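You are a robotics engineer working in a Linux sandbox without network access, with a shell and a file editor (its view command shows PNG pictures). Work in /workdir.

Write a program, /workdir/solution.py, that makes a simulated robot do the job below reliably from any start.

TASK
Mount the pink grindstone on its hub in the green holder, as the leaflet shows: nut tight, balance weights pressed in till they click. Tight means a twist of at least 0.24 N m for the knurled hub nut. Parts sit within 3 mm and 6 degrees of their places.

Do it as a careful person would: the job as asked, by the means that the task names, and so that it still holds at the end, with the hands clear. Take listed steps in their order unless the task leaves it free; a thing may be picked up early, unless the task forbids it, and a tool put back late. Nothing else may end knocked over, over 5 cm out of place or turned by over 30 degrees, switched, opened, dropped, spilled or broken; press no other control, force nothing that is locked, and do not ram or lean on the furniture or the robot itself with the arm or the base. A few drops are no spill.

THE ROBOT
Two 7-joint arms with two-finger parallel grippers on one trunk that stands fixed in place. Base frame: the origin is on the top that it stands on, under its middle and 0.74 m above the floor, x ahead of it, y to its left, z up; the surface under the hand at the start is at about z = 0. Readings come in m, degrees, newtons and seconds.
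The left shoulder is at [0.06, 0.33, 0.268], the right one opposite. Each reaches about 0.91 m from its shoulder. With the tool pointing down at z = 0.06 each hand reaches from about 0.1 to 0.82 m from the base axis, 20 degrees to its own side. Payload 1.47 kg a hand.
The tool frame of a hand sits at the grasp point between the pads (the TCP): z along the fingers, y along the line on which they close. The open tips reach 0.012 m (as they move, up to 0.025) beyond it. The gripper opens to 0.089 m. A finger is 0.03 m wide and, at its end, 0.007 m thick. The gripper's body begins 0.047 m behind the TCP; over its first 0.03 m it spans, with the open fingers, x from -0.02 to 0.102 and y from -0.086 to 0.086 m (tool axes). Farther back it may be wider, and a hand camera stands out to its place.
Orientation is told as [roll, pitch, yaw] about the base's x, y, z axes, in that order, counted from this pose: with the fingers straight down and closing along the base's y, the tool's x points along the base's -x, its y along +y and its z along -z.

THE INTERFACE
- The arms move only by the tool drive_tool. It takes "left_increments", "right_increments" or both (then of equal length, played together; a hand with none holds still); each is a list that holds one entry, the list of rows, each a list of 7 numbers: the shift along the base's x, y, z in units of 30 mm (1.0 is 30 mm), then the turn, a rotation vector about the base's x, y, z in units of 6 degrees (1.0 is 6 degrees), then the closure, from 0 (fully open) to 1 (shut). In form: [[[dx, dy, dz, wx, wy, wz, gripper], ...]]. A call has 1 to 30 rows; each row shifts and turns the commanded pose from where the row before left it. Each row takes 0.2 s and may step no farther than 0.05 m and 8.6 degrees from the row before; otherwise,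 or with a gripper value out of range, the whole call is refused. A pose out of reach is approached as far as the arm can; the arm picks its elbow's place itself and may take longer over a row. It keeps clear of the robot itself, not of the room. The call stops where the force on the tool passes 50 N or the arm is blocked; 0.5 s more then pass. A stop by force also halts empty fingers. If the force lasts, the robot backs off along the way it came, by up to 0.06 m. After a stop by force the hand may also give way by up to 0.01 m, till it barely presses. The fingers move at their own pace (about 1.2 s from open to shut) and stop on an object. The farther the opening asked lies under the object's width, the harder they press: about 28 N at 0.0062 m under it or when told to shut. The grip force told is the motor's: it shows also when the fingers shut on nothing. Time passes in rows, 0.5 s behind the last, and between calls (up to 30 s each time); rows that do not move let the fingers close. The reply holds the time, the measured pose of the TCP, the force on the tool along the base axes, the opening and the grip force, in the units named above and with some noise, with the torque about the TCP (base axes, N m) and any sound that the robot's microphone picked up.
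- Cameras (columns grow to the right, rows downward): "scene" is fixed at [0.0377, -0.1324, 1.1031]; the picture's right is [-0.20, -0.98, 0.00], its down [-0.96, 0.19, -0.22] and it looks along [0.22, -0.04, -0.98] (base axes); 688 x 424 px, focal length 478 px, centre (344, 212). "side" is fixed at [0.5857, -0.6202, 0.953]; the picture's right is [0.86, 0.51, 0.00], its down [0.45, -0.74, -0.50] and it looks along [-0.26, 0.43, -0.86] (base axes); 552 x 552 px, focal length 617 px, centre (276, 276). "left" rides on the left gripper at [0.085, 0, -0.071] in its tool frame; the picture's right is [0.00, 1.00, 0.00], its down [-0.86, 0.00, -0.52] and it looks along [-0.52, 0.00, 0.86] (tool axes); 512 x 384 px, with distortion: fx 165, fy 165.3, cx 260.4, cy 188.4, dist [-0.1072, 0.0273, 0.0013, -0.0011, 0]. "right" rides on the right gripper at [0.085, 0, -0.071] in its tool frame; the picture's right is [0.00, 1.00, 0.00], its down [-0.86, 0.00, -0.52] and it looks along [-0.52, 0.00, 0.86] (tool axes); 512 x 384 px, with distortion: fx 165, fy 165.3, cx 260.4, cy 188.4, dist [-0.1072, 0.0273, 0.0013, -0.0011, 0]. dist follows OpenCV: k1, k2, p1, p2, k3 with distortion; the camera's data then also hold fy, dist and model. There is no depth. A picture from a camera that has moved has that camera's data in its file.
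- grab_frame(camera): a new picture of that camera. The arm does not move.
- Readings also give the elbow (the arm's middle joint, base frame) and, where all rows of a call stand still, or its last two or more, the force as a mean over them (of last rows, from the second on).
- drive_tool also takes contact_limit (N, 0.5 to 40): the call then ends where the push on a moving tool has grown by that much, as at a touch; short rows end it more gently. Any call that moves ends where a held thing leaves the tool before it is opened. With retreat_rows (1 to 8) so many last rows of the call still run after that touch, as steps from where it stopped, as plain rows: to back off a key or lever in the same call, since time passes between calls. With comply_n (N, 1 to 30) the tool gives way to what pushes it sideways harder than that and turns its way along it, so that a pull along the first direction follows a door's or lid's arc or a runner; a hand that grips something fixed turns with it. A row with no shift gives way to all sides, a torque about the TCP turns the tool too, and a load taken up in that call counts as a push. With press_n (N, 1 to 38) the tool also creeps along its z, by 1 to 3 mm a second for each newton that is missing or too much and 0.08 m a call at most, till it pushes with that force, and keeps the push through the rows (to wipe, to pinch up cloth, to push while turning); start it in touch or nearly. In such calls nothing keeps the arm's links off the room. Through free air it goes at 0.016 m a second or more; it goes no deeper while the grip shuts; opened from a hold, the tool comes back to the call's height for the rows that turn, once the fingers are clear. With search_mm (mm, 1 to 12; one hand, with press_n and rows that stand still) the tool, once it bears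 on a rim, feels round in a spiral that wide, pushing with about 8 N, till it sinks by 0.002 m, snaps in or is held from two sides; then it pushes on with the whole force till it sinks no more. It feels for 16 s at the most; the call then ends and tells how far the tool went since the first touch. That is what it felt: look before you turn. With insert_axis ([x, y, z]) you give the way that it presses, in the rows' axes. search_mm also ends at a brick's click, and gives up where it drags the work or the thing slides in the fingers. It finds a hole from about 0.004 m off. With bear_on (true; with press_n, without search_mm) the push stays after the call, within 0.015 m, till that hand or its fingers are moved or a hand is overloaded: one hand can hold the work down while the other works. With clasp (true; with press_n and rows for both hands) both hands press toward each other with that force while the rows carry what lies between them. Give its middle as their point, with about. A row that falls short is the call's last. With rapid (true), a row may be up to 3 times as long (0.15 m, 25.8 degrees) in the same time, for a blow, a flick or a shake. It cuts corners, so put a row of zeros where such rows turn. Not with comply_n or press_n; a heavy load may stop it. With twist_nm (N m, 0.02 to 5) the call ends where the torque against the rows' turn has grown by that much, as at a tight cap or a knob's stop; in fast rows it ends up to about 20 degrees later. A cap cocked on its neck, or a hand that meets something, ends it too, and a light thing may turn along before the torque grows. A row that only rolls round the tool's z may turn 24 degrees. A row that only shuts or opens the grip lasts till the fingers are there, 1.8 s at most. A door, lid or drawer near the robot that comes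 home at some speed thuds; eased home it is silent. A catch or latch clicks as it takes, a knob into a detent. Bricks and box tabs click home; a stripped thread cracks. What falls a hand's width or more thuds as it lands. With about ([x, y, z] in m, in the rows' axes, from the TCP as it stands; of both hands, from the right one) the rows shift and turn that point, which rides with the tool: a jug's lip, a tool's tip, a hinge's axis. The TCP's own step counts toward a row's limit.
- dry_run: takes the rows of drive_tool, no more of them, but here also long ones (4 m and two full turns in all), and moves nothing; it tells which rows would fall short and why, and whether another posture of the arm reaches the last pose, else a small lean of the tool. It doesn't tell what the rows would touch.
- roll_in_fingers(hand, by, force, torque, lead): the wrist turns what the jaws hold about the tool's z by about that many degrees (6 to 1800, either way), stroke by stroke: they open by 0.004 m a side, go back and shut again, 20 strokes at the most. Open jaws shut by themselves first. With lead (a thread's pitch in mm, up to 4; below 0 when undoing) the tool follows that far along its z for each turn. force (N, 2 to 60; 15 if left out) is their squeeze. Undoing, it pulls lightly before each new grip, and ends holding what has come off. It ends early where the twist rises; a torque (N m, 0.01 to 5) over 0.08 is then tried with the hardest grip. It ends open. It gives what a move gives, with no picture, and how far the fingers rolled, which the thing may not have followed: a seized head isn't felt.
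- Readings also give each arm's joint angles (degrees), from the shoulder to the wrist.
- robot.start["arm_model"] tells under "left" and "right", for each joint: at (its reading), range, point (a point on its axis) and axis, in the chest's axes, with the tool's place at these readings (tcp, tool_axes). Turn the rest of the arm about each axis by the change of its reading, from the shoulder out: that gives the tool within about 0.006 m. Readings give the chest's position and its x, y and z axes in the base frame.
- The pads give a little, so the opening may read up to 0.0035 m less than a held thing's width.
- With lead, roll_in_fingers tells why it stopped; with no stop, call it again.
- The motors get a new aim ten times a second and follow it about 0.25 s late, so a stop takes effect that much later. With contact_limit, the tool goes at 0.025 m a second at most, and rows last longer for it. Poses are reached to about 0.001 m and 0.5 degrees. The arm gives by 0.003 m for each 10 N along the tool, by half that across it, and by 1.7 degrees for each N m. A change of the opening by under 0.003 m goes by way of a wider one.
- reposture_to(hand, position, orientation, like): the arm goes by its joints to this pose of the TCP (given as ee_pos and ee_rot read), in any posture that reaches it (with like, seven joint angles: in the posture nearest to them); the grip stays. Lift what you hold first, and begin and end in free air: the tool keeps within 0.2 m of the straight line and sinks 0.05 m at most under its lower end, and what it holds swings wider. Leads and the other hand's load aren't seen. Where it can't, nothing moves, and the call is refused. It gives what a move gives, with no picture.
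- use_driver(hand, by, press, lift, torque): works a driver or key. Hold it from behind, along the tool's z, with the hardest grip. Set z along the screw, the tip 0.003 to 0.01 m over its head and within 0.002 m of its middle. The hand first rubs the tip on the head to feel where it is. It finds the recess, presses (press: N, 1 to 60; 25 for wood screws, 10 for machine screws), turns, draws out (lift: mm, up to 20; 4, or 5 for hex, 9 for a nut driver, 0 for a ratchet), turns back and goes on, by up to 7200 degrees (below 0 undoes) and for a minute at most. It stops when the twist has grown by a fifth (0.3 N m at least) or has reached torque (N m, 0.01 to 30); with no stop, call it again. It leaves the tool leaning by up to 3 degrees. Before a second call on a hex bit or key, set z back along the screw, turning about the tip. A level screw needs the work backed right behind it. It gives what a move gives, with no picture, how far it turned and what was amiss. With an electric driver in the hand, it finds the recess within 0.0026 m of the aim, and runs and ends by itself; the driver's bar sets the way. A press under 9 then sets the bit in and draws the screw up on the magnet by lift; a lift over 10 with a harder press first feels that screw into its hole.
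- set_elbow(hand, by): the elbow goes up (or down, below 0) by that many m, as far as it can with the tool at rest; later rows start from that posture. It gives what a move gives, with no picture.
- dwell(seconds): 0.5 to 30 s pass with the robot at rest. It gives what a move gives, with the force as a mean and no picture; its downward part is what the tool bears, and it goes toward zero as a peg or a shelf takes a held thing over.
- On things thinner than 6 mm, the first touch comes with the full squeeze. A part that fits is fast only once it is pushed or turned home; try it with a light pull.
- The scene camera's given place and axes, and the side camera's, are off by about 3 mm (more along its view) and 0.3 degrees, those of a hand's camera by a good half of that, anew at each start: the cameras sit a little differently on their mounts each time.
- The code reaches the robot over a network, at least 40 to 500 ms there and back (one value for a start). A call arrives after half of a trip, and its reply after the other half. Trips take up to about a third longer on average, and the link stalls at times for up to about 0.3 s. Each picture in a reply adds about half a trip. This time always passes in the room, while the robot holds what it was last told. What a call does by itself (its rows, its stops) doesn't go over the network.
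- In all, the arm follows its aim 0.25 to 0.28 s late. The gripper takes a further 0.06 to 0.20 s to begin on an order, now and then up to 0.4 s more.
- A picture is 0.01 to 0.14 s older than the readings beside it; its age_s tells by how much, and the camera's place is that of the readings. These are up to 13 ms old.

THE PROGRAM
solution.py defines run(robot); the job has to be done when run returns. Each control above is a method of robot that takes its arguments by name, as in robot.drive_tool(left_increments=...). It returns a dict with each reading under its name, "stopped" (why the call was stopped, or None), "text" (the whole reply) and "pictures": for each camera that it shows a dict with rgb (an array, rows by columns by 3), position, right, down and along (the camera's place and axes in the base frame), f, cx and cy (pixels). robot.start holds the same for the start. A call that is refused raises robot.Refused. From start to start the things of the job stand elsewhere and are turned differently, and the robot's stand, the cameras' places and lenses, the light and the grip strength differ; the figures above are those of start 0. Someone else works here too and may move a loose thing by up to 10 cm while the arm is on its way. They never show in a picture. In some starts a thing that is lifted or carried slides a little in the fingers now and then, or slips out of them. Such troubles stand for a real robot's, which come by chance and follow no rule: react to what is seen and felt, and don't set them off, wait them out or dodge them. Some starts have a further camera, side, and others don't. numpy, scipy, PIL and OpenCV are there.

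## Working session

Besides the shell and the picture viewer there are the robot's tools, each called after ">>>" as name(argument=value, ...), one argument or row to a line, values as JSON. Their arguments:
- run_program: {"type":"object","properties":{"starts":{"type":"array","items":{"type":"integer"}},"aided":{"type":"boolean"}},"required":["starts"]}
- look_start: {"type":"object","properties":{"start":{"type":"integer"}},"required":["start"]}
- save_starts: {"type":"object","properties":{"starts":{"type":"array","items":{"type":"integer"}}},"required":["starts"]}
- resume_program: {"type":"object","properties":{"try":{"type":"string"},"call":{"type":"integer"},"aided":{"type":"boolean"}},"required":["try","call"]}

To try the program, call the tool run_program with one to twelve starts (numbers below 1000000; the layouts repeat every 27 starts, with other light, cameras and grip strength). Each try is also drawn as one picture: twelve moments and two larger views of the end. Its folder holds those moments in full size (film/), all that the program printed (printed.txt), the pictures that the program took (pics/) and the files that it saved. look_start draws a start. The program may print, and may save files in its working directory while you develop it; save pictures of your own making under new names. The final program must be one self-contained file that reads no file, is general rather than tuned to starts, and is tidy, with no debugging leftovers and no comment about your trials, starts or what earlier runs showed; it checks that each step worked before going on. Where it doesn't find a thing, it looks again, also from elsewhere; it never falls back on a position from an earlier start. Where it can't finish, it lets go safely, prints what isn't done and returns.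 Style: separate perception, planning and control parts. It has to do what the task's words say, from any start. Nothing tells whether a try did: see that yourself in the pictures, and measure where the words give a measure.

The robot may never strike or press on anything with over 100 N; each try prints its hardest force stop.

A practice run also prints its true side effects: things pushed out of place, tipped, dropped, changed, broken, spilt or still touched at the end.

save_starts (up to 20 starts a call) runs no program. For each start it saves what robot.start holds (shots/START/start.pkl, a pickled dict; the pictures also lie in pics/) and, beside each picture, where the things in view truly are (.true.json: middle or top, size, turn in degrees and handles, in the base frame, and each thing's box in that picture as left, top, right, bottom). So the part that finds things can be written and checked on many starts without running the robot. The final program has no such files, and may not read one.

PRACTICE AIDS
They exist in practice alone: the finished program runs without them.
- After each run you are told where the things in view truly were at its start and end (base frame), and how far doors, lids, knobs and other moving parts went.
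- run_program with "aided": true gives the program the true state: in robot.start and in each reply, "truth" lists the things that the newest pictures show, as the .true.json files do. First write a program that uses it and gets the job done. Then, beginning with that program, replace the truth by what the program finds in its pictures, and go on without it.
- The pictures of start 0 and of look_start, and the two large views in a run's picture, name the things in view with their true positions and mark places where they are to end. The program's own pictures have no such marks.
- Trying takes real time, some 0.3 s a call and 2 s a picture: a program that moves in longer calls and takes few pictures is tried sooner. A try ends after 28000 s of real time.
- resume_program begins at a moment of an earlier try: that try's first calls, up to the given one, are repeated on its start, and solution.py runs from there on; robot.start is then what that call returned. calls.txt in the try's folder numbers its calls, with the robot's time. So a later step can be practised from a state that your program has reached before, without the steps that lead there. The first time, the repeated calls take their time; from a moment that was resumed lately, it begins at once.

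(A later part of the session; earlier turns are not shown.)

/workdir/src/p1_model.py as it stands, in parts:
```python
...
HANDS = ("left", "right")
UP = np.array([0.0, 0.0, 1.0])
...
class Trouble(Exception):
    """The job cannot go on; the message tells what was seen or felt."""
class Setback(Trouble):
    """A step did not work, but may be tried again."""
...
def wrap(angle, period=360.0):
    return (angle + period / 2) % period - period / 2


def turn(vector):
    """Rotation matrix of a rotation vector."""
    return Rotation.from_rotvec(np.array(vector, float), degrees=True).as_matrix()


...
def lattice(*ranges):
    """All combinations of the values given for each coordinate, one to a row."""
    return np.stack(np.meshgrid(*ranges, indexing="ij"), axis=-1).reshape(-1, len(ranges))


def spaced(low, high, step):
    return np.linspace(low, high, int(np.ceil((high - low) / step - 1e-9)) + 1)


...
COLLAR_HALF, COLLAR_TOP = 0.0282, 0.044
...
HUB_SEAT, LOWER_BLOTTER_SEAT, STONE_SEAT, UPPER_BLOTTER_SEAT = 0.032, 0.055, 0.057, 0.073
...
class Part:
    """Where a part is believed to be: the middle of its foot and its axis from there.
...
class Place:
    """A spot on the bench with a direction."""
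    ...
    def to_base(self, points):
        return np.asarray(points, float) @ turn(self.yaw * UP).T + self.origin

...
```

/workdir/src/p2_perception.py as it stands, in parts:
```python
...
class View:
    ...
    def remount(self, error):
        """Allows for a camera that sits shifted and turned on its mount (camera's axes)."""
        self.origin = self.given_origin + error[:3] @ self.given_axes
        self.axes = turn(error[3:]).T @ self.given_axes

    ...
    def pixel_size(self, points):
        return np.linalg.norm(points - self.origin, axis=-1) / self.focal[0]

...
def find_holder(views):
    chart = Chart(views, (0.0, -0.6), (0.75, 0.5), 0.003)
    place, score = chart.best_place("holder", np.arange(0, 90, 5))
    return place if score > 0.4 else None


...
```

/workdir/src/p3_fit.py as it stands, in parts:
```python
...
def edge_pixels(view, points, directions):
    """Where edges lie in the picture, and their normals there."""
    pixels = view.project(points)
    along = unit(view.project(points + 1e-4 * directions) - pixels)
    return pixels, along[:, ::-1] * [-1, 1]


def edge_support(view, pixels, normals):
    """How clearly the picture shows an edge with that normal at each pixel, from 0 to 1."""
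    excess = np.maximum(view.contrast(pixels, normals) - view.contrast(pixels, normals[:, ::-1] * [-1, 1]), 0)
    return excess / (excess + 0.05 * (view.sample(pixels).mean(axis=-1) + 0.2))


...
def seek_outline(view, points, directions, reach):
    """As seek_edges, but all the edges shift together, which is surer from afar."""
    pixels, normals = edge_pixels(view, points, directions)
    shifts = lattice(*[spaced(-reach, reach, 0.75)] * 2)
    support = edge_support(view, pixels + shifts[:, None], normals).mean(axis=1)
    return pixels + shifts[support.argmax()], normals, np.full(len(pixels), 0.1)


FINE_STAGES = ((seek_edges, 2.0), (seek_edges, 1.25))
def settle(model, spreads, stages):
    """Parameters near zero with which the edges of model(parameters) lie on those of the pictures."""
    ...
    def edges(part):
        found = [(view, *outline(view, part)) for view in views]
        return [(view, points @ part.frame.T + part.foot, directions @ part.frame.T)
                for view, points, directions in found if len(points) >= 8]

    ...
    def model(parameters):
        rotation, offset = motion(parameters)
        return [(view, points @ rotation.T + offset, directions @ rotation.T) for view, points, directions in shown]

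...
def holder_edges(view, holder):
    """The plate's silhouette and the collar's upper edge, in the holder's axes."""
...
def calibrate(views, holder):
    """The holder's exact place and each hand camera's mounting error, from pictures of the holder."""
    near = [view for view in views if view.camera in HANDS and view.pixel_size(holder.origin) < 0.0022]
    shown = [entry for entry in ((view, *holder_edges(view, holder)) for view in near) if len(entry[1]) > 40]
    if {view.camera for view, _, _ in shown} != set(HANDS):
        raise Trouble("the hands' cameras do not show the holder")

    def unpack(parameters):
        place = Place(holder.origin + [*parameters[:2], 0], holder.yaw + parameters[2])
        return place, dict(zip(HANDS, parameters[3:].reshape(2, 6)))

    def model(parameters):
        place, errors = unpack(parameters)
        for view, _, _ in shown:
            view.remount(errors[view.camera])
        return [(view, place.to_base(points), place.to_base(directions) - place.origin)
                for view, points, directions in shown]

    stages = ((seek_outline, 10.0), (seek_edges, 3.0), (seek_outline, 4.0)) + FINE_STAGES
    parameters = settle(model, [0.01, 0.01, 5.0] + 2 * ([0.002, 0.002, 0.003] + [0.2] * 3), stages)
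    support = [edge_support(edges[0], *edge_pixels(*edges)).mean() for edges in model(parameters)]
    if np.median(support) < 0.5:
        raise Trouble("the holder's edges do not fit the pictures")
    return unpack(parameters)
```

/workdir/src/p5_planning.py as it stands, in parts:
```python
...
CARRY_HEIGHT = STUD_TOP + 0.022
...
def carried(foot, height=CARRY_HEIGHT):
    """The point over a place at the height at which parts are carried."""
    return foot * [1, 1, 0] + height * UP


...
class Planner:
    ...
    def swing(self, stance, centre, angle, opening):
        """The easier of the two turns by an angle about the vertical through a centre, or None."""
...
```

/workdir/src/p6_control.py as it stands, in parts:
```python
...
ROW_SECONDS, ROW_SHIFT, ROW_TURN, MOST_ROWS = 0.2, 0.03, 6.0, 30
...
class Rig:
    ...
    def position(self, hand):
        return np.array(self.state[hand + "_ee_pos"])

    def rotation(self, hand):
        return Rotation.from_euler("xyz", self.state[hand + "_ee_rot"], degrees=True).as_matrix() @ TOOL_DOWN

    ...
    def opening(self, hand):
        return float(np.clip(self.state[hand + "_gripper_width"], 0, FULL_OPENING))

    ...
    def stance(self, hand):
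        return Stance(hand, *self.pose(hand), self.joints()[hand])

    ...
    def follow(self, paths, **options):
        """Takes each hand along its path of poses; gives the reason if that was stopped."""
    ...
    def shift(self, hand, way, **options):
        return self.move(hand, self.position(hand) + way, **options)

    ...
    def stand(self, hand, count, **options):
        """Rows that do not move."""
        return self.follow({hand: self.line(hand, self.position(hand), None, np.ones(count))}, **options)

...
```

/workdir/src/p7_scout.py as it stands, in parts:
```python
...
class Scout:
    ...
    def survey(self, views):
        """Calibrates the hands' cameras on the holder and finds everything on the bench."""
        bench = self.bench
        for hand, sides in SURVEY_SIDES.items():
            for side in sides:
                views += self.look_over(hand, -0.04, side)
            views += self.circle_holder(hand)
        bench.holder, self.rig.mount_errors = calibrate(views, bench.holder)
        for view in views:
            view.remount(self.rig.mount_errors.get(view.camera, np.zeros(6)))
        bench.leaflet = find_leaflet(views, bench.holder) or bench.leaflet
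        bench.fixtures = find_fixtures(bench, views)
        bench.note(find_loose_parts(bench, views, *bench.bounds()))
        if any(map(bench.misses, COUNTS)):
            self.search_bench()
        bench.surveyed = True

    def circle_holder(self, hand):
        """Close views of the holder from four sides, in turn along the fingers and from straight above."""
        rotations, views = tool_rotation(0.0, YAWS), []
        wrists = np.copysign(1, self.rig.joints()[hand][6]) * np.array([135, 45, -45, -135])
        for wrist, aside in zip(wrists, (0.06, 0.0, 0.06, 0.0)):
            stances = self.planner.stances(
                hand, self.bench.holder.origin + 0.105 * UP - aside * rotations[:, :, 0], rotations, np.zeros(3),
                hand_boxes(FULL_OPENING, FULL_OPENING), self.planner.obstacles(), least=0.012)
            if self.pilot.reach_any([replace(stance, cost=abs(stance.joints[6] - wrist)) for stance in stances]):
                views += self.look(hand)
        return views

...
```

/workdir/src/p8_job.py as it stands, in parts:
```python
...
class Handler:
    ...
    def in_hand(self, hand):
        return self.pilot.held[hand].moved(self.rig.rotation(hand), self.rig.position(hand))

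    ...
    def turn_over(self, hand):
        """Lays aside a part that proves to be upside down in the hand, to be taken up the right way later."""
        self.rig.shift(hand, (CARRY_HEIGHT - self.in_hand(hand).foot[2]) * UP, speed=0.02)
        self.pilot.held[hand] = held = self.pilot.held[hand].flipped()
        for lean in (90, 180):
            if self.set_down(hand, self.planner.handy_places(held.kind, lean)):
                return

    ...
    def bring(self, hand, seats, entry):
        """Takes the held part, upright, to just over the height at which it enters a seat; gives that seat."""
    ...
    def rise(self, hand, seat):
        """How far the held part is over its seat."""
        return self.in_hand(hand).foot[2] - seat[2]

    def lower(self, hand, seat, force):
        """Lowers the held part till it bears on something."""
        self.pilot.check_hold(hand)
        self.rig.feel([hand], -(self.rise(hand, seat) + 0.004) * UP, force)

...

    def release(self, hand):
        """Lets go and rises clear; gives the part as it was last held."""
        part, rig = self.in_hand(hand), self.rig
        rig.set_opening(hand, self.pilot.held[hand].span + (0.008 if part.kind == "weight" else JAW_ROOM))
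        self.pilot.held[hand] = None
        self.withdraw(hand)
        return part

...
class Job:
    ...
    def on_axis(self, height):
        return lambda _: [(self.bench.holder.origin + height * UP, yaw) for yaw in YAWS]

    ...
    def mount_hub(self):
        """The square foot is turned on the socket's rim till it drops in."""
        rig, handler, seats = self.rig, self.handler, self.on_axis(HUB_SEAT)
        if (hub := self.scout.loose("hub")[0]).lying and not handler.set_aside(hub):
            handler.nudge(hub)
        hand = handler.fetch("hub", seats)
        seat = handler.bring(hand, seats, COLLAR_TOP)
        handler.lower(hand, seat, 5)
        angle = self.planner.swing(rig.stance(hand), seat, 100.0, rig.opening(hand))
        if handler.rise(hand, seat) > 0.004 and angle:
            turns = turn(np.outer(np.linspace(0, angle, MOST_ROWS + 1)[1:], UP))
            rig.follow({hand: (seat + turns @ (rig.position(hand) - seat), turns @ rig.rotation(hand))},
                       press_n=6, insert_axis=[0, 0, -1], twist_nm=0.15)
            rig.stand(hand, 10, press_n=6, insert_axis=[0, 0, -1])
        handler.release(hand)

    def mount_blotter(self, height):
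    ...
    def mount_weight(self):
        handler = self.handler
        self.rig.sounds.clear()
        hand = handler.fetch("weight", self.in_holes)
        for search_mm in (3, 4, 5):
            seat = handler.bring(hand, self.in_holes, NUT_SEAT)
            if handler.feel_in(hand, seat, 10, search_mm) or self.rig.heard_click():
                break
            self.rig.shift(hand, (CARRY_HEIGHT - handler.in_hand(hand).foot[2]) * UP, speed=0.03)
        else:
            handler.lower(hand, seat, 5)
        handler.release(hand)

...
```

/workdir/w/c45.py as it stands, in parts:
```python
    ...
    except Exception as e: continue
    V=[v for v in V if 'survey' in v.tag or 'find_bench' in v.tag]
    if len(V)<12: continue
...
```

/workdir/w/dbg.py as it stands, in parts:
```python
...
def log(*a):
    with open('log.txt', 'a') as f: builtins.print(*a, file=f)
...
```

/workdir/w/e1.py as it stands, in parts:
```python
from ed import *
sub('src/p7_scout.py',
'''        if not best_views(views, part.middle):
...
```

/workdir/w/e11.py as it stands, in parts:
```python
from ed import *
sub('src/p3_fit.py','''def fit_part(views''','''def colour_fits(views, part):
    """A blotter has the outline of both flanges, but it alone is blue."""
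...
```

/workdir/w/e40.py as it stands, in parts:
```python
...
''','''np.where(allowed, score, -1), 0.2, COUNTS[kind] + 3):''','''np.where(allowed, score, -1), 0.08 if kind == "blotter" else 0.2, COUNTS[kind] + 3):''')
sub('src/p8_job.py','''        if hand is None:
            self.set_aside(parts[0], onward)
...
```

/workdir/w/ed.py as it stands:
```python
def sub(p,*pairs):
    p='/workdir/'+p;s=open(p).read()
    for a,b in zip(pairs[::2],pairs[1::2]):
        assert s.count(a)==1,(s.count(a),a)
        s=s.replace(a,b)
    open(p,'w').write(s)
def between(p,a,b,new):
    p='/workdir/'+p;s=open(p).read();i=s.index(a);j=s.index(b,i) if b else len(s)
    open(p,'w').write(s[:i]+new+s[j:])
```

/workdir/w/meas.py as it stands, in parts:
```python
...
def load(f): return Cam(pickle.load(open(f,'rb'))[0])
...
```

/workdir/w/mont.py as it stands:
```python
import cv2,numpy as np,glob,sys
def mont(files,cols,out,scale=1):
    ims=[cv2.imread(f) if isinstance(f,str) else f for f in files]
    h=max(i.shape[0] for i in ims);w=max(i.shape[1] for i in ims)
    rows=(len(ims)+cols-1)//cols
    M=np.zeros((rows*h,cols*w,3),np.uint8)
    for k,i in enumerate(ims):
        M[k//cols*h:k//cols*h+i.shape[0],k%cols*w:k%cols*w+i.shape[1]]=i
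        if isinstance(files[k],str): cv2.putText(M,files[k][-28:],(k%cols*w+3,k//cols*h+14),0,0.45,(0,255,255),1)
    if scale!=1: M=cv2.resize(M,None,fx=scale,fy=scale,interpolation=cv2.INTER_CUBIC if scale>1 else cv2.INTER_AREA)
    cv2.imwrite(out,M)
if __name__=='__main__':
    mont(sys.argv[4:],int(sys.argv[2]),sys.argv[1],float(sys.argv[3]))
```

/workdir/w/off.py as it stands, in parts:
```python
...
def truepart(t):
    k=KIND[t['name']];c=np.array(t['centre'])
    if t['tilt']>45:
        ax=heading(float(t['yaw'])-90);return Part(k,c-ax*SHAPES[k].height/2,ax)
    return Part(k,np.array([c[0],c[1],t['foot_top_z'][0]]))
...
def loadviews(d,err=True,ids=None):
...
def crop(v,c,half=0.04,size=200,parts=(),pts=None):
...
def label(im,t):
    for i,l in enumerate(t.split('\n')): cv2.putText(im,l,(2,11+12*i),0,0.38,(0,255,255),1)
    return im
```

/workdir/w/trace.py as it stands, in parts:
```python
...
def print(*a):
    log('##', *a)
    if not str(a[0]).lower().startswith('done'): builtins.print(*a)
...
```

```bash
cd /workdir/w; cat > c47.py <<'EOF'
from off import *
V,E=loadviews('/workdir/runs/040_start133',ids=range(25,34))
ims=[]
for v in V:
    t=[t for t in v.truth if t['name']=='wheel hub'][0];c=np.array(t['centre'])
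    P={25:[Part('hub',np.array([.1249,-.2398,0]))],26:[Part('hub',np.array([.121,-.2458,0]))]}.get(v.id,[])
    ims.append(label(crop(v,c,0.06,300,P+([truepart(t)] if v.id<29 else [])),str(v.id)))
mont(ims,5,'m.png');print(E['errors'])
EOF
python3 c47.py; grep -n "CALIB\|>> note" ../runs/040_start133/log.txt | head -3 | cut -c1-700
```

```text
{'left': array([-0.003,  0.   , -0.   , -0.057,  0.197,  0.444]), 'right': array([-0.004,  0.016,  0.002,  3.495, -0.118,  0.27 ])}
43:CALIB (Place(origin=array([ 0.357 , -0.1732,  0.    ]), yaw=np.float64(45.001555688319776)), {'left': array([-0.0028,  0.0002, -0.0004, -0.0574,  0.1973,  0.4437]), 'right': array([-0.0041,  0.0163,  0.0022,  3.4951, -0.1179,  0.2699])})
60:>> note [[stone [ 572.8 -296.6   30. ] ax [0. 0.]; blotter [217.1  64.1  20. ] ax [0. 0.]; blotter [284.8  -3.9  20. ] ax [0. 0.]; flange [454.1 -82.2   0. ] ax [0. 0.]; hub [ 127.8 -239.4    0. ] ax [0. 0.]; nut [312.3 -70.8   0. ] ax [0. 0.]; weight [ 333.5 -288.7    0. ] ax [0. 0.]; weight [ 310.1 -214.7    0. ] ax [0. 0.]]]
105:>> note [[weight [ 310.1 -214.8   -0. ] ax [0. 0.]; weight [ 332.5 -288.1    0. ] ax [0. 0.]; weight [ 360.6 -387.1    0. ] ax [0. 0.]; stone [ 570.1 -299.6   30. ] ax [0. 0.]; blotter [217.6  63.6  20. ] ax [0. 0.]; blotter [285.1  -4.4  20. ] ax [0. 0.]; flange [453.1 -83.    0. ] ax [0. 0.]; hub [ 127.5 -241.2    0. ] ax [0. 0.]; nut [312.1 -71.1   0. ] ax [0. 0.]]]
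```

View /workdir/w/m.png

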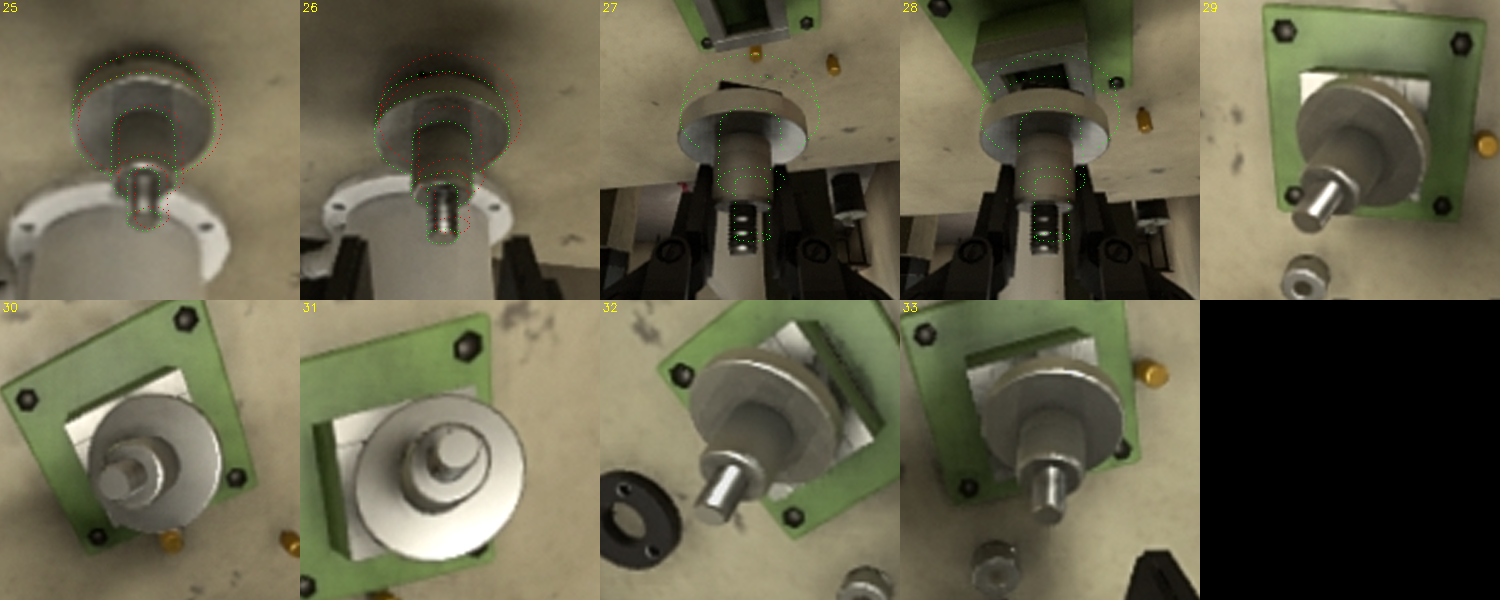

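```bash
cd /workdir/w; cat > c48.py <<'EOF'
from off import *
A=[]
for f in sorted(glob.glob('/workdir/runs/*/calib.pkl')):
    E=pickle.load(open(f,'rb'))
    for h,e in E['errors'].items():
        A.append(e*[1000,1000,1000,1,1,1])
        if np.abs(e[:2]).max()>0.0055 or abs(e[2])>0.009 or np.abs(e[3:]).max()>0.7: print(f[14:-10],h,A[-1])
print(len(A),np.std(A,0),np.percentile(np.abs(A),[50,90,99],axis=0))
V,E=loadviews('/workdir/runs/040_start133',ids=range(17));H=Place(*E['holder'])
ims=[]
for v in V:
    if v.camera=='right' and v.pixel_size(H.origin)<0.0022:
        P,D=holder_edges(v,H);P=H.to_base(P);D=H.to_base(D)-H.origin
        for e in (E['errors']['right'],np.zeros(6)):
            v.remount(e);ims.append(label(crop(v,H.origin+0.02*UP,0.085,250,pts=P),'%d n%d s%.2f'%(v.id,len(P),edge_support(v,*edge_pixels(v,P,D)).mean() if len(P) else 0)))
mont(ims[::2]+ims[1::2],len(ims)//2,'m.png')
EOF
python3 c48.py
```

```text
040_start133 right [-4.062 16.316  2.235  3.495 -0.118  0.27 ]
310 [1.289 1.568 1.98  0.237 0.145 0.13 ] [[0.893 1.161 1.402 0.087 0.104 0.094]
 [2.119 2.672 3.701 0.226 0.23  0.224]
 [3.146 3.497 5.163 0.385 0.348 0.337]]
```

View /workdir/w/m.png

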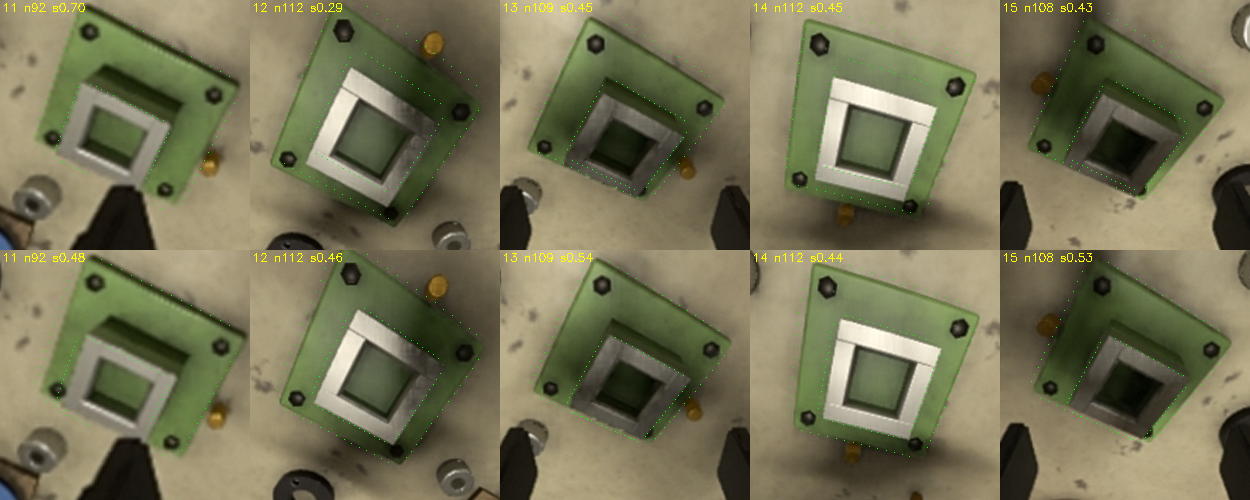

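```bash
cd /workdir/w; cat > c49.py <<'EOF'
from off import *
import off
V,E=loadviews('/workdir/runs/040_start133',err=False,ids=range(16))
H=find_holder([v for v in V if 'find_bench' in v.tag]);H.yaw=45+wrap(H.yaw-45,90);print(H,[v.camera for v in V if 'find_bench' in v.tag])
_s=settle
def st(model,spreads,stages):
    for k in range(1,len(stages)+1):
        p=_s(model,spreads,stages[:k]);print(k,p*([1000,1000,1]+2*[1000,1000,1000,1,1,1]),np.round([edge_support(e[0],*edge_pixels(*e)).mean() for e in model(p)],2))
    return p
off.settle=st
np.set_printoptions(precision=2)
H,e=calibrate(V,H)
for v in V: v.remount(np.zeros(6))
calibrate(V,H)
EOF
python3 c49.py
```

```text
Place(origin=array([ 0.355, -0.172,  0.   ]), yaw=45.0) ['scene', 'right', 'left', 'side']
1 [ 0.8  -0.64  0.38 -0.38  0.57  1.68  0.3  -0.5  -0.2  -1.58  9.89  5.75  2.   -0.63 -0.89] [0.74 0.6  0.66 0.75 0.62 0.61 0.24 0.38 0.28 0.32]
2 [ 1.48 -0.72  0.08 -2.41  0.3  -0.12  0.01  0.08  0.31 -2.41 12.26  1.19  2.46 -0.45 -0.26] [0.75 0.75 0.73 0.8  0.71 0.71 0.34 0.42 0.4  0.39]
3 [ 0.87 -0.72  0.66 -1.47  0.28  1.27  0.06 -0.24 -0.07 -1.39 15.51  6.73  3.69 -0.68 -1.6 ] [0.74 0.6  0.69 0.76 0.67 0.6  0.29 0.39 0.35 0.34]
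4 [ 1.4  -0.64  0.07 -2.84  0.27 -0.07 -0.02  0.19  0.41 -3.93 16.4   3.23  3.56 -0.17  0.04] [0.75 0.74 0.73 0.8  0.71 0.65 0.29 0.42 0.44 0.4 ]
5 [ 1.49 -0.7   0.   -2.84  0.17 -0.37 -0.06  0.2   0.44 -4.05 16.36  2.27  3.51 -0.12  0.25] [0.75 0.75 0.73 0.8  0.72 0.66 0.29 0.45 0.45 0.42]
1 [-0.32  0.09  0.26 -0.36  0.35  2.    0.19 -0.46 -0.12 -1.88  9.32  6.12  1.88 -0.67 -0.68] [0.74 0.6  0.67 0.73 0.63 0.61 0.22 0.37 0.27 0.31]
2 [ 0.01  0.01 -0.03 -2.8   0.15 -0.36 -0.06  0.18  0.44 -5.25 13.08  3.94  2.69 -0.14  0.82] [0.75 0.75 0.73 0.8  0.72 0.63 0.31 0.43 0.39 0.4 ]
3 [-0.76 -0.01  0.57 -1.7   0.39  1.03  0.02 -0.17  0.18 -3.46 15.64  8.06  3.34 -0.36 -0.82] [0.74 0.57 0.7  0.78 0.67 0.56 0.28 0.32 0.33 0.28]
4 [-0.07  0.03  0.13 -2.74  0.24 -0.01 -0.02  0.16  0.38 -3.48 17.3   4.56  3.87 -0.32 -0.23] [0.75 0.74 0.73 0.8  0.71 0.64 0.32 0.39 0.39 0.37]
5 [ 0.01 -0.01  0.03 -2.83  0.17 -0.4  -0.06  0.2   0.43 -3.53 17.24  3.26  3.84 -0.23 -0.02] [0.75 0.75 0.73 0.8  0.72 0.65 0.28 0.42 0.43 0.4 ]
```

```bash
cd /workdir/w; cat > c49.py <<'EOF'
from off import *
V,E=loadviews('/workdir/runs/040_start133',err=False,ids=range(16));H=Place(*E['holder'])
ims=[]
for v in V:
    if v.camera in HANDS and v.pixel_size(H.origin)<0.0022:
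        P,D=holder_edges(v,H)
        if len(P)<=40: continue
        P=H.to_base(P);D=H.to_base(D)-H.origin;px,n=edge_pixels(v,P,D)
        g=spaced(-10,10,0.5);S=lattice(g,g);s=edge_support(v,px+S[:,None],n).mean(1).reshape(len(g),-1)
        tops=np.argwhere(s==ndimage.maximum_filter(s,5));tops=sorted(tops,key=lambda t:-s[tuple(t)])[:4]
        print(v.id,v.camera,v.rec['picture'].get('age_s'),[(g[a],g[b],round(float(s[a,b]),2)) for a,b in tops])
EOF
python3 c49.py | sed 's/np.float64//g'; sed -n 24,42p ../runs/040_start133/log.txt | cut -c1-160
```

```text
5 left 0.083 [((1.5), (0.0), 0.75), ((5.0), (-3.5), 0.6), ((8.0), (-7.5), 0.52), ((6.0), (4.5), 0.45)]
6 left 0.104 [((2.0), (0.0), 0.74), ((-10.0), (-7.5), 0.49), ((7.5), (-10.0), 0.48), ((10.0), (4.5), 0.41)]
7 left 0.076 [((2.5), (-0.5), 0.72), ((7.5), (-9.0), 0.52), ((5.5), (-6.0), 0.52), ((-4.0), (-3.5), 0.48)]
8 left 0.094 [((2.0), (-0.5), 0.79), ((8.5), (-10.0), 0.51), ((-10.0), (-7.5), 0.5), ((-6.0), (-5.0), 0.42)]
9 left 0.092 [((2.0), (-0.5), 0.71), ((7.0), (-8.5), 0.53), ((-4.0), (-3.5), 0.47), ((7.0), (2.0), 0.46)]
11 right 0.09 [((2.5), (-0.5), 0.73), ((4.0), (-4.0), 0.62), ((5.0), (-5.5), 0.6), ((6.0), (-8.0), 0.55)]
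12 right 0.093 [((8.0), (-10.0), 0.52), ((3.5), (0.5), 0.5), ((-0.5), (0.5), 0.48), ((2.0), (4.5), 0.45)]
13 right 0.101 [((1.5), (-0.5), 0.59), ((6.5), (-8.5), 0.54), ((-5.0), (-3.5), 0.42), ((-10.0), (-6.0), 0.42)]
14 right 0.092 [((4.5), (-9.5), 0.49), ((2.5), (-0.5), 0.48), ((-0.5), (2.0), 0.46), ((3.0), (4.0), 0.46)]
15 right 0.09 [((1.5), (-0.5), 0.6), ((-0.5), (-1.5), 0.59), ((6.5), (-9.0), 0.52), ((-9.5), (-6.0), 0.44)]
     31.9 repos r  [ 484.8 -413.8  191.4] [0.2, 4.7, 165.1] F [0.1, 0.1, -0.4] Mz 0.03 w 0.0888 0.1 dq4 
     33.1 dwell r  [ 484.7 -413.6  191.9] [0.2, 5.0, 165.0] F [0.0, -0.6, 0.5] Mz 0.0 w 0.0888 0.0  
   view 10 right survey/look_over/look_from
     37.1 repos l  [238.5 264.9 387.9] [0.1, 0.1, 160.2] F [-0.1, -0.4, 0.3] Mz -0.03 w 0.0887 0.1 dq0 
     38.6 repos r  [ 371.4 -300.9  192.1] [0.2, 5.3, 165.0] F [-0.3, 0.5, 0.6] Mz 0.01 w 0.0888 0.1 dq1 
     39.8 dwell r  [ 371.4 -300.8  191.9] [0.2, 5.0, 165.0] F [-1.0, 0.1, -0.6] Mz -0.01 w 0.0888 0.0  
   view 11 right survey/look_over/look_from
     43.5 repos r  [ 371.2 -114.2  104.6] [0.3, 0.1, 75.2] F [0.4, -0.4, 0.1] Mz 0.01 w 0.0888 0.0 dq4 
     44.8 dwell r  [ 371.3 -114.6  104.8] [0.2, 0.1, 75.2] F [-0.8, -0.3, 0.7] Mz 0.0 w 0.0888 0.1  
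   view 12 right survey/circle_holder
     48.0 repos r  [ 355.4 -172.3  104.7] [0.0, -0.1, 164.8] F [-0.6, 0.0, 0.4] Mz -0.02 w 0.0888 0.0 dq3 
     49.3 dwell r  [ 355.6 -172.2  104.7] [0.0, -0.1, 164.8] F [1.0, -0.5, 0.3] Mz -0.01 w 0.0888 0.0  
   view 13 right survey/circle_holder
     52.2 repos r  [ 325.6 -224.6  104.8] [-0.1, 0.2, -120.1] F [-0.4, 0.4, -0.1] Mz -0.02 w 0.0888 0.0 dq0 
     53.5 dwell r  [ 325.8 -224.4  104.9] [-0.1, 0.1, -120.2] F [-0.2, -0.3, -0.3] Mz -0.04 w 0.0888 0.1  
   view 14 right survey/circle_holder
     56.8 repos r  [ 355.6 -172.3  104.6] [-0.1, 0.2, -15.0] F [0.1, 0.2, -0.2] Mz 0.0 w 0.0888 0.1 dq2 
     58.1 dwell r  [ 355.5 -172.4  104.6] [-0.1, 0.2, -15.1] F [0.7, 0.3, 0.3] Mz 0.02 w 0.0888 0.0  
   view 15 right survey/circle_holder
```

```bash
cd /workdir/w; cat > c50.py <<'EOF'
from off import *
rng=np.random.default_rng(int(sys.argv[1]));bad=0;n=0;t0=time.time();S=[]
for d in sorted(glob.glob('/workdir/runs/0[34]*'))[int(sys.argv[1])::2]:
    if not os.path.exists(d+'/calib.pkl'): continue
    V,E=loadviews(d,ids=range(17));V=[v for v in V if 'survey' in v.tag and 'search' not in v.tag]
    if len(V)<10: continue
    H=Place(*E['holder']);true=[(v.origin,v.axes) for v in V]
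    for k in range(3):
        er={h:rng.normal(size=6)*[.0023,.0023,.004,.25,.25,.25] for h in HANDS}
        for v,(o,a) in zip(V,true):
            v.given_origin,v.given_axes=o,a;v.remount(er[v.camera]);v.given_origin,v.given_axes=v.origin,v.axes
        n+=1
        try: H2,e=calibrate(V,Place(H.origin+rng.normal(size=3)*[.005,.005,0],H.yaw+rng.uniform(-2.5,2.5)))
        except Trouble as t: bad+=1;print(d[-12:],t);continue
        dev=np.array([(e[h]+er[h])*[1000,1000,1000,1,1,1] for h in HANDS])
        sup={h:np.median([edge_support(v,*edge_pixels(v,H2.to_base(P),H2.to_base(D)-H2.origin)).mean() for v in V if v.camera==h and v.pixel_size(H.origin)<.0022 for P,D in [holder_edges(v,H2)] if len(P)>40]) for h in HANDS}
        if np.abs(dev[:,:3]).max()>1.2: bad+=1;print(d[-12:],dev.round(1).ravel(),sup)
        else: S+=list(sup.values())
print(bad,n,'%.1fs each'%((time.time()-t0)/n),np.percentile(S,[0,1,10,50]))
EOF
export OMP_NUM_THREADS=1; python3 c50.py 0 & python3 c50.py 1; wait
```

```text
/030_start90 the holder's edges do not fit the pictures
038_start107 the holder's edges do not fit the pictures
038_start109 the holder's edges do not fit the pictures
040_start160 the holder's edges do not fit the pictures
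4 66 0.6s each [0.707 0.707 0.729 0.755]
/035_start55 [-0.  -0.  -0.2 -0.   0.  -0.  -1.7  6.8  2.5  1.3  0.3 -0.3] {'left': np.float64(0.758079649306238), 'right': np.float64(0.5384068489777387)}
/035_start57 the holder's edges do not fit the pictures
038_start108 the holder's edges do not fit the pictures
040_start123 [  8.5 -11.8  -5.3  -1.9  -1.4  -0.4   0.1   0.   -0.2  -0.   -0.   -0. ] {'left': np.float64(0.5345398169053226), 'right': np.float64(0.7353048479837182)}
040_start133 [  0.   -0.1  -0.1  -0.   -0.    0.    2.4 -16.5  -6.7  -3.6   0.1  -0.1] {'left': np.float64(0.7539818328279138), 'right': np.float64(0.7758595812290223)}
040_start133 [  0.   -0.1  -0.1  -0.   -0.    0.    2.5 -16.5  -6.9  -3.7   0.1  -0.1] {'left': np.float64(0.7536116118921835), 'right': np.float64(0.7763688096023973)}
040_start133 the holder's edges do not fit the pictures
040_start176 [  0.   -0.1  -0.   -0.    0.   -0.    6.6 -17.3  -4.1  -3.5  -0.8  -1.2] {'left': np.float64(0.7674961604800562), 'right': np.float64(0.4661687398706696)}
040_start176 [-0.  -0.2 -0.1 -0.1  0.   0.  -2.7  9.6 16.4  2.5 -1.   0.1] {'left': np.float64(0.7677824268276002), 'right': np.float64(0.424943269019936)}
9 69 0.6s each [0.7   0.7   0.724 0.754]
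```

```bash
cd /workdir/w; python3 - <<'EOF'
from ed import *
sub('src/p3_fit.py',
'''    """As seek_edges, but all the edges shift together, which is surer from afar."""
    pixels, normals = edge_pixels(view, points, directions)
    shifts = lattice(*[spaced(-reach, reach, 0.75)] * 2)
    support = edge_support(view, pixels + shifts[:, None], normals).mean(axis=1)
    return pixels + shifts[support.argmax()], normals, np.full(len(pixels), 0.1)
''','''    """As seek_edges, but all the edges shift, grow and turn together, which is surer from afar."""
    pixels, normals = edge_pixels(view, points, directions)
    arms, shifts = pixels - pixels.mean(axis=0), lattice(*[spaced(-reach, reach, 1.0)] * 2)
    trials = np.vstack([pixels + growth * arms + twist * arms[:, ::-1] * [-1, 1] + shifts[:, None]
                        for growth, twist in lattice(spaced(-0.075, 0.075, 0.025), [-0.03, 0.0, 0.03])])
    return trials[edge_support(view, trials, normals).mean(axis=1).argmax()], normals, np.full(len(pixels), 0.1)
''',
'''    """The holder's exact place and each hand camera's mounting error, from pictures of the holder."""
''','''    """The holder's exact place and each hand camera's mounting error, and how well both cameras bear that out."""
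''',
'''        raise Trouble("the hands' cameras do not show the holder")
''','''        return holder, {}, 0.0
''',
'''    stages = ((seek_outline, 10.0), (seek_edges, 3.0), (seek_outline, 4.0)) + FINE_STAGES
    parameters = settle(model, [0.01, 0.01, 5.0] + 2 * ([0.002, 0.002, 0.003] + [0.2] * 3), stages)
    support = [edge_support(edges[0], *edge_pixels(*edges)).mean() for edges in model(parameters)]
    if np.median(support) < 0.5:
        raise Trouble("the holder's edges do not fit the pictures")
    return unpack(parameters)
''','''    def support(parameters):
        return min(np.median([edge_support(view, *edge_pixels(view, *edges)).mean()
                              for view, *edges in model(parameters) if view.camera == hand]) for hand in HANDS)

    spreads = [0.01, 0.01, 5.0] + 2 * ([0.002, 0.002, 0.003] + [0.2] * 3)
    best = max((settle(model, spreads, ((seek_outline, reach), (seek_outline, 5.0), (seek_edges, 3.0)) + FINE_STAGES)
                for reach in (5.0, 10.0, 18.0)), key=support)
    return *unpack(best), support(best)
''')
sub('src/p7_scout.py',
'''        bench.holder, self.rig.mount_errors = calibrate(views, bench.holder)
        for view in views:
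            view.remount(self.rig.mount_errors.get(view.camera, np.zeros(6)))
''','''        self.calibrate(views)
''',
'''    def circle_holder(self, hand):
''','''    def calibrate(self, views):
        """Fits the holder and the hands' cameras to the views, to which more are added while the fit is poor."""
        holder, errors, support = calibrate(views, self.bench.holder)
        for swerve in (-30.0, 15.0):
            if support < 0.62:
                views += [view for hand in HANDS for view in self.circle_holder(hand, swerve)]
                holder, errors, support = calibrate(views, holder)
        if support < 0.5:
            raise Trouble("the holder's edges do not fit the pictures of the hands' cameras")
        self.bench.holder, self.rig.mount_errors = holder, errors
        for view in views:
            view.remount(errors.get(view.camera, np.zeros(6)))

    def circle_holder(self, hand, swerve=0.0):
''',
'''np.array([135, 45, -45, -135])''','''np.array([135, 45, -45, -135]) + swerve''')
sub('w/c50.py',"H2,e=calibrate","H2,e,_=calibrate","if not os.path.exists(d+'/calib.pkl'): continue","if not os.path.exists(d+'/calib.pkl'): continue\n    if '133' in d:\n        V,E=loadviews(d,err=False,ids=range(16));H,e,s=calibrate(V,Place(*E['holder']));print(e,s);pickle.dump(dict(holder=(H.origin,H.yaw),errors=e),open(d+'/calib.pkl','wb'))")
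EOF
export OMP_NUM_THREADS=1; python3 c50.py 0 & python3 c50.py 1; wait
```

```text
0 66 8.3s each [0.707 0.707 0.729 0.756]
{'left': array([-0.003,  0.   , -0.   , -0.083,  0.18 ,  0.444]), 'right': array([-0.001,  0.   , -0.006, -0.119, -0.054,  0.131])} 0.7508801033771457
0 69 8.3s each [0.7   0.7   0.723 0.754]
```

```bash
cd /workdir; for r in 040_start125 040_start160 038_start100; do echo == $r; n=$(grep -n "<< grasp True" runs/$r/log.txt | head -1 | cut -d: -f1); sed -n "$n,$((n+38))p" runs/$r/log.txt | grep -v "dwell\|SHARE\|view\|repos" | cut -c1-170; done; python3 w/sm.py 03 | grep -o "^[0-9]* .*hu:[lr][-0-9]* \(slid[0-9]* \)*\(|\|!inspect\)" | awk '{print $NF}' | sort | uniq -c
```

```text
== 040_start125
<< grasp True
   FIT check_grip hub [ 357.  -173.1  123. ] ax [ 0.  -0.2] s0.48 ERR [-0.  -0.2 -0.5] tilt 0 yaw -65.0
   HELD hub moved [ 0. -0.  0.] pitch 0.0 -> -0.0 before: ERR [-0.  -0.2 -0.5] tilt 0 yaw -65.0
     95.9 drive l contact_limit=6 [ 356.9 -171.7  111.5] [0.3, 0.3, 119.9] F [-0.4, -0.1, -3.4] Mz 0.01 w 0.0247 21.6  
     97.2 drive l contact_limit=6 [ 356.5 -173.4  112.1] [-0.2, 0.1, 119.9] F [0.4, 0.0, -4.0] Mz -0.03 w 0.0247 21.7  
     98.4 drive l contact_limit=6 [ 356.4 -171.8  112. ] [0.0, -0.4, 119.8] F [-0.2, 0.7, -3.7] Mz 0.03 w 0.0247 21.8  
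   FIT check_grip hub [ 356.8 -172.4   58.1] ax [ 0.2 -0.3] s0.50 ERR [-0.1  0.4 -0.4] tilt 0 yaw -65.0
   HELD hub moved [-0. -0.  0.] pitch -0.0 -> 0.0 before: ERR [-0.1  0.4 -0.4] tilt 0 yaw -65.0
    101.3 drive l contact_limit=6 [ 356.  -172.8  101.9] [-0.2, 0.1, 119.9] F [1.4, -0.3, -5.2] Mz 0.01 w 0.0247 21.6  
<< rise 0.0160
    103.2 drive l contact_limit=5 [ 356.4 -173.5   99. ] [-0.2, 0.2, 119.9] F [-0.2, 0.3, -1.4] Mz -0.01 w 0.0247 21.2  STOP stopped in row 6 (left hand): the force on th
<< rise 0.0131
    113.8 drive l press_n=6 twist_nm=0.15 [ 358.4 -173.7   96.3] [0.7, 0.3, -140.3] F [3.1, -1.1, 3.2] Mz -0.05 w 0.0243 20.8  
    116.4 drive l press_n=6 [ 358.3 -173.7   96.3] [0.7, 0.3, -140.1] F [3.2, -1.8, 1.7] Mz 0.0 w 0.0243 21.3  
>> release [left]
    118.5 drive l  [ 358.3 -173.6   96.2] [0.9, 0.3, -140.1] F [-1.2, -1.0, 0.7] Mz -0.01 w 0.0392 0.0  
    120.1 drive l  [ 355.8 -173.5  109.2] [-0.1, 0.2, -140.1] F [-0.2, 0.6, -0.8] Mz -0.05 w 0.0392 0.1  
    121.8 drive l  [ 355.7 -174.   152.9] [-0.1, 0.2, -140.2] F [-0.6, -0.1, 0.2] Mz 0.01 w 0.0392 0.1  
<< release hub [ 359.8 -173.3   42.4] ax [-0.7  0.3]
>> inspect [hub; 0.0320]
   FIT inspect hub [ 368.1 -166.9   43.4] ax [-17.7 -10.7] s0.58 ERR [-0.5 -0.4 -1.4] tilt 20 yaw 28.0
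<< inspect False
>> grasp [hub [ 368.1 -166.9   43.4] ax [-17.7 -10.7]; left [ 325. -193.  173.] yaw -163 pitch 20 c0.7; hub [-0.   0.  53.9] ax [0. 0.]]
== 040_start160
<< grasp True
   FIT check_grip hub [ 356.4 -173.6  123.5] ax [-0.1  0.1] s0.50 ERR [0.4 0.5 0. ] tilt 0 yaw -167.0
   HELD hub moved [-0.  0. -0.] pitch -30.0 -> -30.0 before: ERR [0.4 0.5 0. ] tilt 0 yaw -167.0
    102.9 drive r contact_limit=6 [ 362.8 -170.   115.5] [-0.1, -30.0, -150.0] F [0.1, -0.3, -3.2] Mz 0.01 w 0.0249 22.8  
    104.1 drive r contact_limit=6 [ 361.7 -170.   114.2] [-0.1, -30.0, -150.0] F [-0.2, -0.3, -4.9] Mz -0.02 w 0.0249 22.9  
   FIT check_grip hub [ 357.  -172.6   57.2] ax [ 0.  -0.1] s0.47 ERR [ 1.   0.3 -0.3] tilt 0 yaw -168.0
   HELD hub moved [ 0. -0. -0.] pitch -30.0 -> -30.0 before: ERR [ 1.   0.3 -0.3] tilt 0 yaw -168.0
    106.8 drive r contact_limit=6 [ 361.  -172.3  105.3] [-0.1, -30.0, -150.0] F [-0.5, -0.6, -3.3] Mz -0.04 w 0.0249 23.1  
    108.0 drive r contact_limit=6 [ 362.9 -170.5  104. ] [-0.1, -30.0, -150.0] F [-0.6, -0.1, -3.7] Mz 0.01 w 0.0249 23.5  
    109.2 drive r contact_limit=6 [ 361.5 -169.4  105.5] [-0.1, -30.0, -150.0] F [0.7, -0.2, -4.2] Mz -0.02 w 0.0249 23.2  
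<< rise 0.0165
    110.8 drive r contact_limit=5 [ 360.8 -170.2  102.2] [-0.2, -30.1, -149.9] F [-1.6, -0.2, -3.4] Mz 0.02 w 0.0249 22.9  STOP stopped in row 5 (right hand): the force o
<< rise 0.0132
    116.2 drive r press_n=6 twist_nm=0.15 [ 361.5 -175.9   99.4] [-0.4, -29.9, 135.1] F [0.3, 0.5, -3.3] Mz -0.04 w 0.0243 22.5  STOP stopped in row 24 (right hand): the 
    118.8 drive r press_n=6 [ 361.8 -176.    99.3] [-0.3, -30.1, 135.2] F [-0.6, -0.3, 2.4] Mz 0.01 w 0.0243 22.5  
>> release [right]
    120.4 drive r  [ 361.7 -176.    99.3] [-0.4, -29.9, 135.2] F [0.5, 0.6, -0.3] Mz -0.04 w 0.0392 0.0  
    122.0 drive r  [ 367.4 -181.3  112.3] [-0.4, -29.9, 135.2] F [-0.2, -0.3, 0.0] Mz 0.02 w 0.0392 0.1  
    123.6 drive r  [ 368.6 -182.6  152.2] [-0.4, -29.9, 135.2] F [-0.2, -0.6, -0.5] Mz 0.02 w 0.0392 0.0  
<< release hub [ 358.1 -171.9   42.3] ax [-0.1 -0.3]
>> inspect [hub; 0.0320]
   FIT inspect hub [ 352.6 -166.9   41.5] ax [ 8.4 -8.7] s0.66 ERR [ 0.6 -1.1 -1.8] tilt 11 yaw 125.0
<< inspect False
    133.7 drive l  [238.3 265.4 388.1] [0.1, -0.2, 160.1] F [0.4, 0.0, -0.7] Mz -0.02 w 0.0391 0.1  
>> grasp [hub [ 352.6 -166.9   41.5] ax [ 8.4 -8.7]; left [ 373. -188.  176.] yaw 119 pitch -12 c0.7; hub [-0.   0.  53.9] ax [0. 0.]]
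== 038_start100
<< grasp True
   FIT check_grip hub [ 285.3 -173.3  117. ] ax [-0.  -0.1] s0.47 ERR [ 0.3 -1.4  3.5] tilt 0 yaw -73.0
   HELD hub moved [0.  0.2 6.5] pitch 0.0 -> -0.0 before: ERR [ 0.4 -1.3 10. ] tilt 0 yaw -73.0
     98.1 drive l contact_limit=6 [ 286.9 -172.9  117.1] [-0.1, -0.1, 119.9] F [0.0, -0.1, -4.7] Mz 0.03 w 0.0243 22.7  
   FIT check_grip hub [ 287.3 -173.    57.5] ax [-0.  -0.1] s0.48 ERR [ 0.3 -1.1  3. ] tilt 0 yaw -73.0
   HELD hub moved [ 0.  0. -0.] pitch -0.0 -> -0.0 before: ERR [ 0.3 -1.1  3. ] tilt 0 yaw -73.0
    100.8 drive l contact_limit=6 [ 286.2 -172.5  107.8] [0.0, 0.3, 120.4] F [-1.0, 0.0, -3.7] Mz -0.03 w 0.0243 22.5  
<< rise 0.0163
    102.2 drive l contact_limit=5 [ 286.2 -172.9  107.8] [0.0, 0.3, 120.4] F [-0.3, -0.7, -1.5] Mz 0.03 w 0.0243 22.4  STOP stopped in row 4 (left hand): the force on the
<< rise 0.0163
    110.0 drive l press_n=6 twist_nm=0.15 [ 287.5 -173.8  107.1] [-0.3, 0.1, 20.3] F [1.2, -0.9, 4.0] Mz 0.03 w 0.0243 22.9  
    112.7 drive l press_n=6 [ 287.5 -173.9  107.1] [-0.2, 0.0, 20.3] F [2.6, -1.2, 2.2] Mz -0.02 w 0.0243 23.0  
>> release [left]
    114.7 drive l  [ 287.4 -173.9  107.1] [-0.3, 0.0, 20.3] F [1.6, 0.1, -0.1] Mz -0.01 w 0.0391 0.3  
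    116.3 drive l  [ 285.3 -172.9  118.7] [0.2, 0.1, 20.3] F [-1.2, -1.1, -0.4] Mz 0.03 w 0.0391 0.0  
    117.8 drive l  [ 286.2 -172.5  153.8] [0.2, 0.1, 20.3] F [-0.6, 0.1, 0.0] Mz -0.04 w 0.0391 0.1  
<< release hub [ 287.  -174.1   47.6] ax [-0.1  0.2]
>> inspect [hub; 0.0320]
   FIT inspect hub [ 293.1 -173.6   43.5] ax [-7.9  1.3] s0.54 ERR [-0.6  0.1 -1.4] tilt 7 yaw -171.0
<< inspect False
>> grasp [hub [ 293.1 -173.6   43.5] ax [-7.9  1.3]; left [ 275. -171.  176.] yaw 150 pitch 7 c0.5; hub [-0.   0.  53.9] ax [0. 0.]]
   FIT confirm hub [ 293.4 -173.9   43.5] ax [-7.9  1.3] s0.58 ERR [-0.3 -0.1 -1.4] tilt 7 yaw -171.0
    131.6 drive l  [ 278.4 -171.5  148.7] [-2.7, 7.1, 149.8] F [-0.4, -0.5, -0.1] Mz 0.01 w 0.0391 0.1  
```

```bash
cd /workdir/w; python3 - <<'EOF'
from ed import *
sub('src/p8_job.py',
'''        """The square foot is turned on the socket's rim till it drops in."""
        rig, handler, seats = self.rig, self.handler, self.on_axis(HUB_SEAT)
''','''        """If the foot does not drop in, the hub may sit a little farther forward or back in the fingers."""
        handler, seats = self.handler, self.on_axis(HUB_SEAT)
''',
'''        seat = handler.bring(hand, seats, COLLAR_TOP)
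        handler.lower(hand, seat, 5)
        angle = self.planner.swing(rig.stance(hand), seat, 100.0, rig.opening(hand))
        if handler.rise(hand, seat) > 0.004 and angle:
            turns = turn(np.outer(np.linspace(0, angle, MOST_ROWS + 1)[1:], UP))
            rig.follow({hand: (seat + turns @ (rig.position(hand) - seat), turns @ rig.rotation(hand))},
                       press_n=6, insert_axis=[0, 0, -1], twist_nm=0.15)
            rig.stand(hand, 10, press_n=6, insert_axis=[0, 0, -1])
        handler.release(hand)
''','''        for amendment in (0.0, 0.0012, -0.0024, 0.0012):
            if handler.turn_in(hand, handler.bring(hand, seats, COLLAR_TOP)):
                break
            handler.lift(hand)
            self.pilot.held[hand].foot[0] += amendment
        else:
            raise Setback("the hub's foot did not drop into the socket")
        handler.release(hand)
''',
'''    def release(self, hand):
''','''    def turn_in(self, hand, seat):
        """Lowers the held part; if it bears on a rim, turns it there till it drops in. Tells whether it is in."""
        rig = self.rig
        self.lower(hand, seat, 5)
        angle = self.planner.swing(rig.stance(hand), seat, 100.0, rig.opening(hand))
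        if self.rise(hand, seat) > 0.004 and angle:
            turns = turn(np.outer(np.linspace(0, angle, MOST_ROWS + 1)[1:], UP))
            rig.follow({hand: (seat + turns @ (rig.position(hand) - seat), turns @ rig.rotation(hand))},
                       press_n=6, insert_axis=[0, 0, -1], twist_nm=0.15)
            rig.stand(hand, 10, press_n=6, insert_axis=[0, 0, -1])
        return self.rise(hand, seat) < 0.006

    def lift(self, hand):
        """Takes the held part straight up to the height at which it is carried."""
        self.rig.shift(hand, (CARRY_HEIGHT - self.in_hand(hand).foot[2]) * UP, speed=0.025)

    def release(self, hand):
''',
'''        self.rig.shift(hand, (CARRY_HEIGHT - self.in_hand(hand).foot[2]) * UP, speed=0.02)
        self.pilot.held''','''        self.lift(hand)
        self.pilot.held''',
'''            self.rig.shift(hand, (CARRY_HEIGHT - handler.in_hand(hand).foot[2]) * UP, speed=0.03)
''','''            handler.lift(hand)
''')
EOF
cd ..; python3 - <<'EOF'
import glob,re
import numpy as np
R=[]
for f in sorted(glob.glob('runs/0[234]*/log.txt')):
    L=open(f).read().split('\n')
    for i,l in enumerate(L):
        if l.startswith('<< release hub') and L[i+1].startswith('>> inspect') and not any('slipped' in x for x in L[i-8:i]):
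            z=float(re.search(r'\[([^\]]*)\]',l)[1].split()[2]);ok=[x for x in L[i:i+900] if x.startswith('<< inspect')][0][11:]
            tw=[x for x in L[i-12:i] if 'twist_nm' in x]
            R.append((z,ok,'none' if not tw else 'stop' if 'STOP' in tw[0] else 'full'))
for ok in ('True','False'):
  for k in('none','stop','full'): print(ok,k,sorted(r[0] for r in R if r[1]==ok and r[2]==k))
EOF
```

```text
True none [31.5, 31.7, 31.8]
True stop [28.9, 30.0, 30.3, 30.6, 31.3, 31.3, 31.4, 31.4, 31.5, 31.5, 31.5, 31.5, 31.5, 31.5, 31.5, 31.5, 31.5, 31.6, 31.6, 31.6, 31.6, 31.6, 31.6, 31.6, 31.6, 31.6, 31.6, 31.6, 31.6, 31.6, 31.6, 31.7, 31.7, 31.7, 31.7, 31.7, 31.7, 31.7, 31.7, 31.7, 31.7, 31.8, 31.9, 31.9, 32.0, 32.0, 32.0, 32.0, 32.1, 32.1, 33.1, 33.5, 35.6, 38.2, 38.5, 39.1, 39.3, 39.7, 40.2, 40.5, 40.7, 40.8, 41.0, 41.3, 41.8, 41.9, 41.9, 42.1, 42.3, 42.3, 42.4, 42.4, 42.4, 42.5, 42.5, 42.6, 42.6, 42.7, 42.7, 42.8, 43.0, 43.0, 43.1, 43.1, 43.4, 43.6, 43.6, 44.1, 46.2]
True full []
False none []
False stop [42.3, 42.5, 44.8]
False full [40.2, 41.8, 42.0, 42.4, 42.7, 43.2, 43.8, 44.0, 44.6, 47.6]
```

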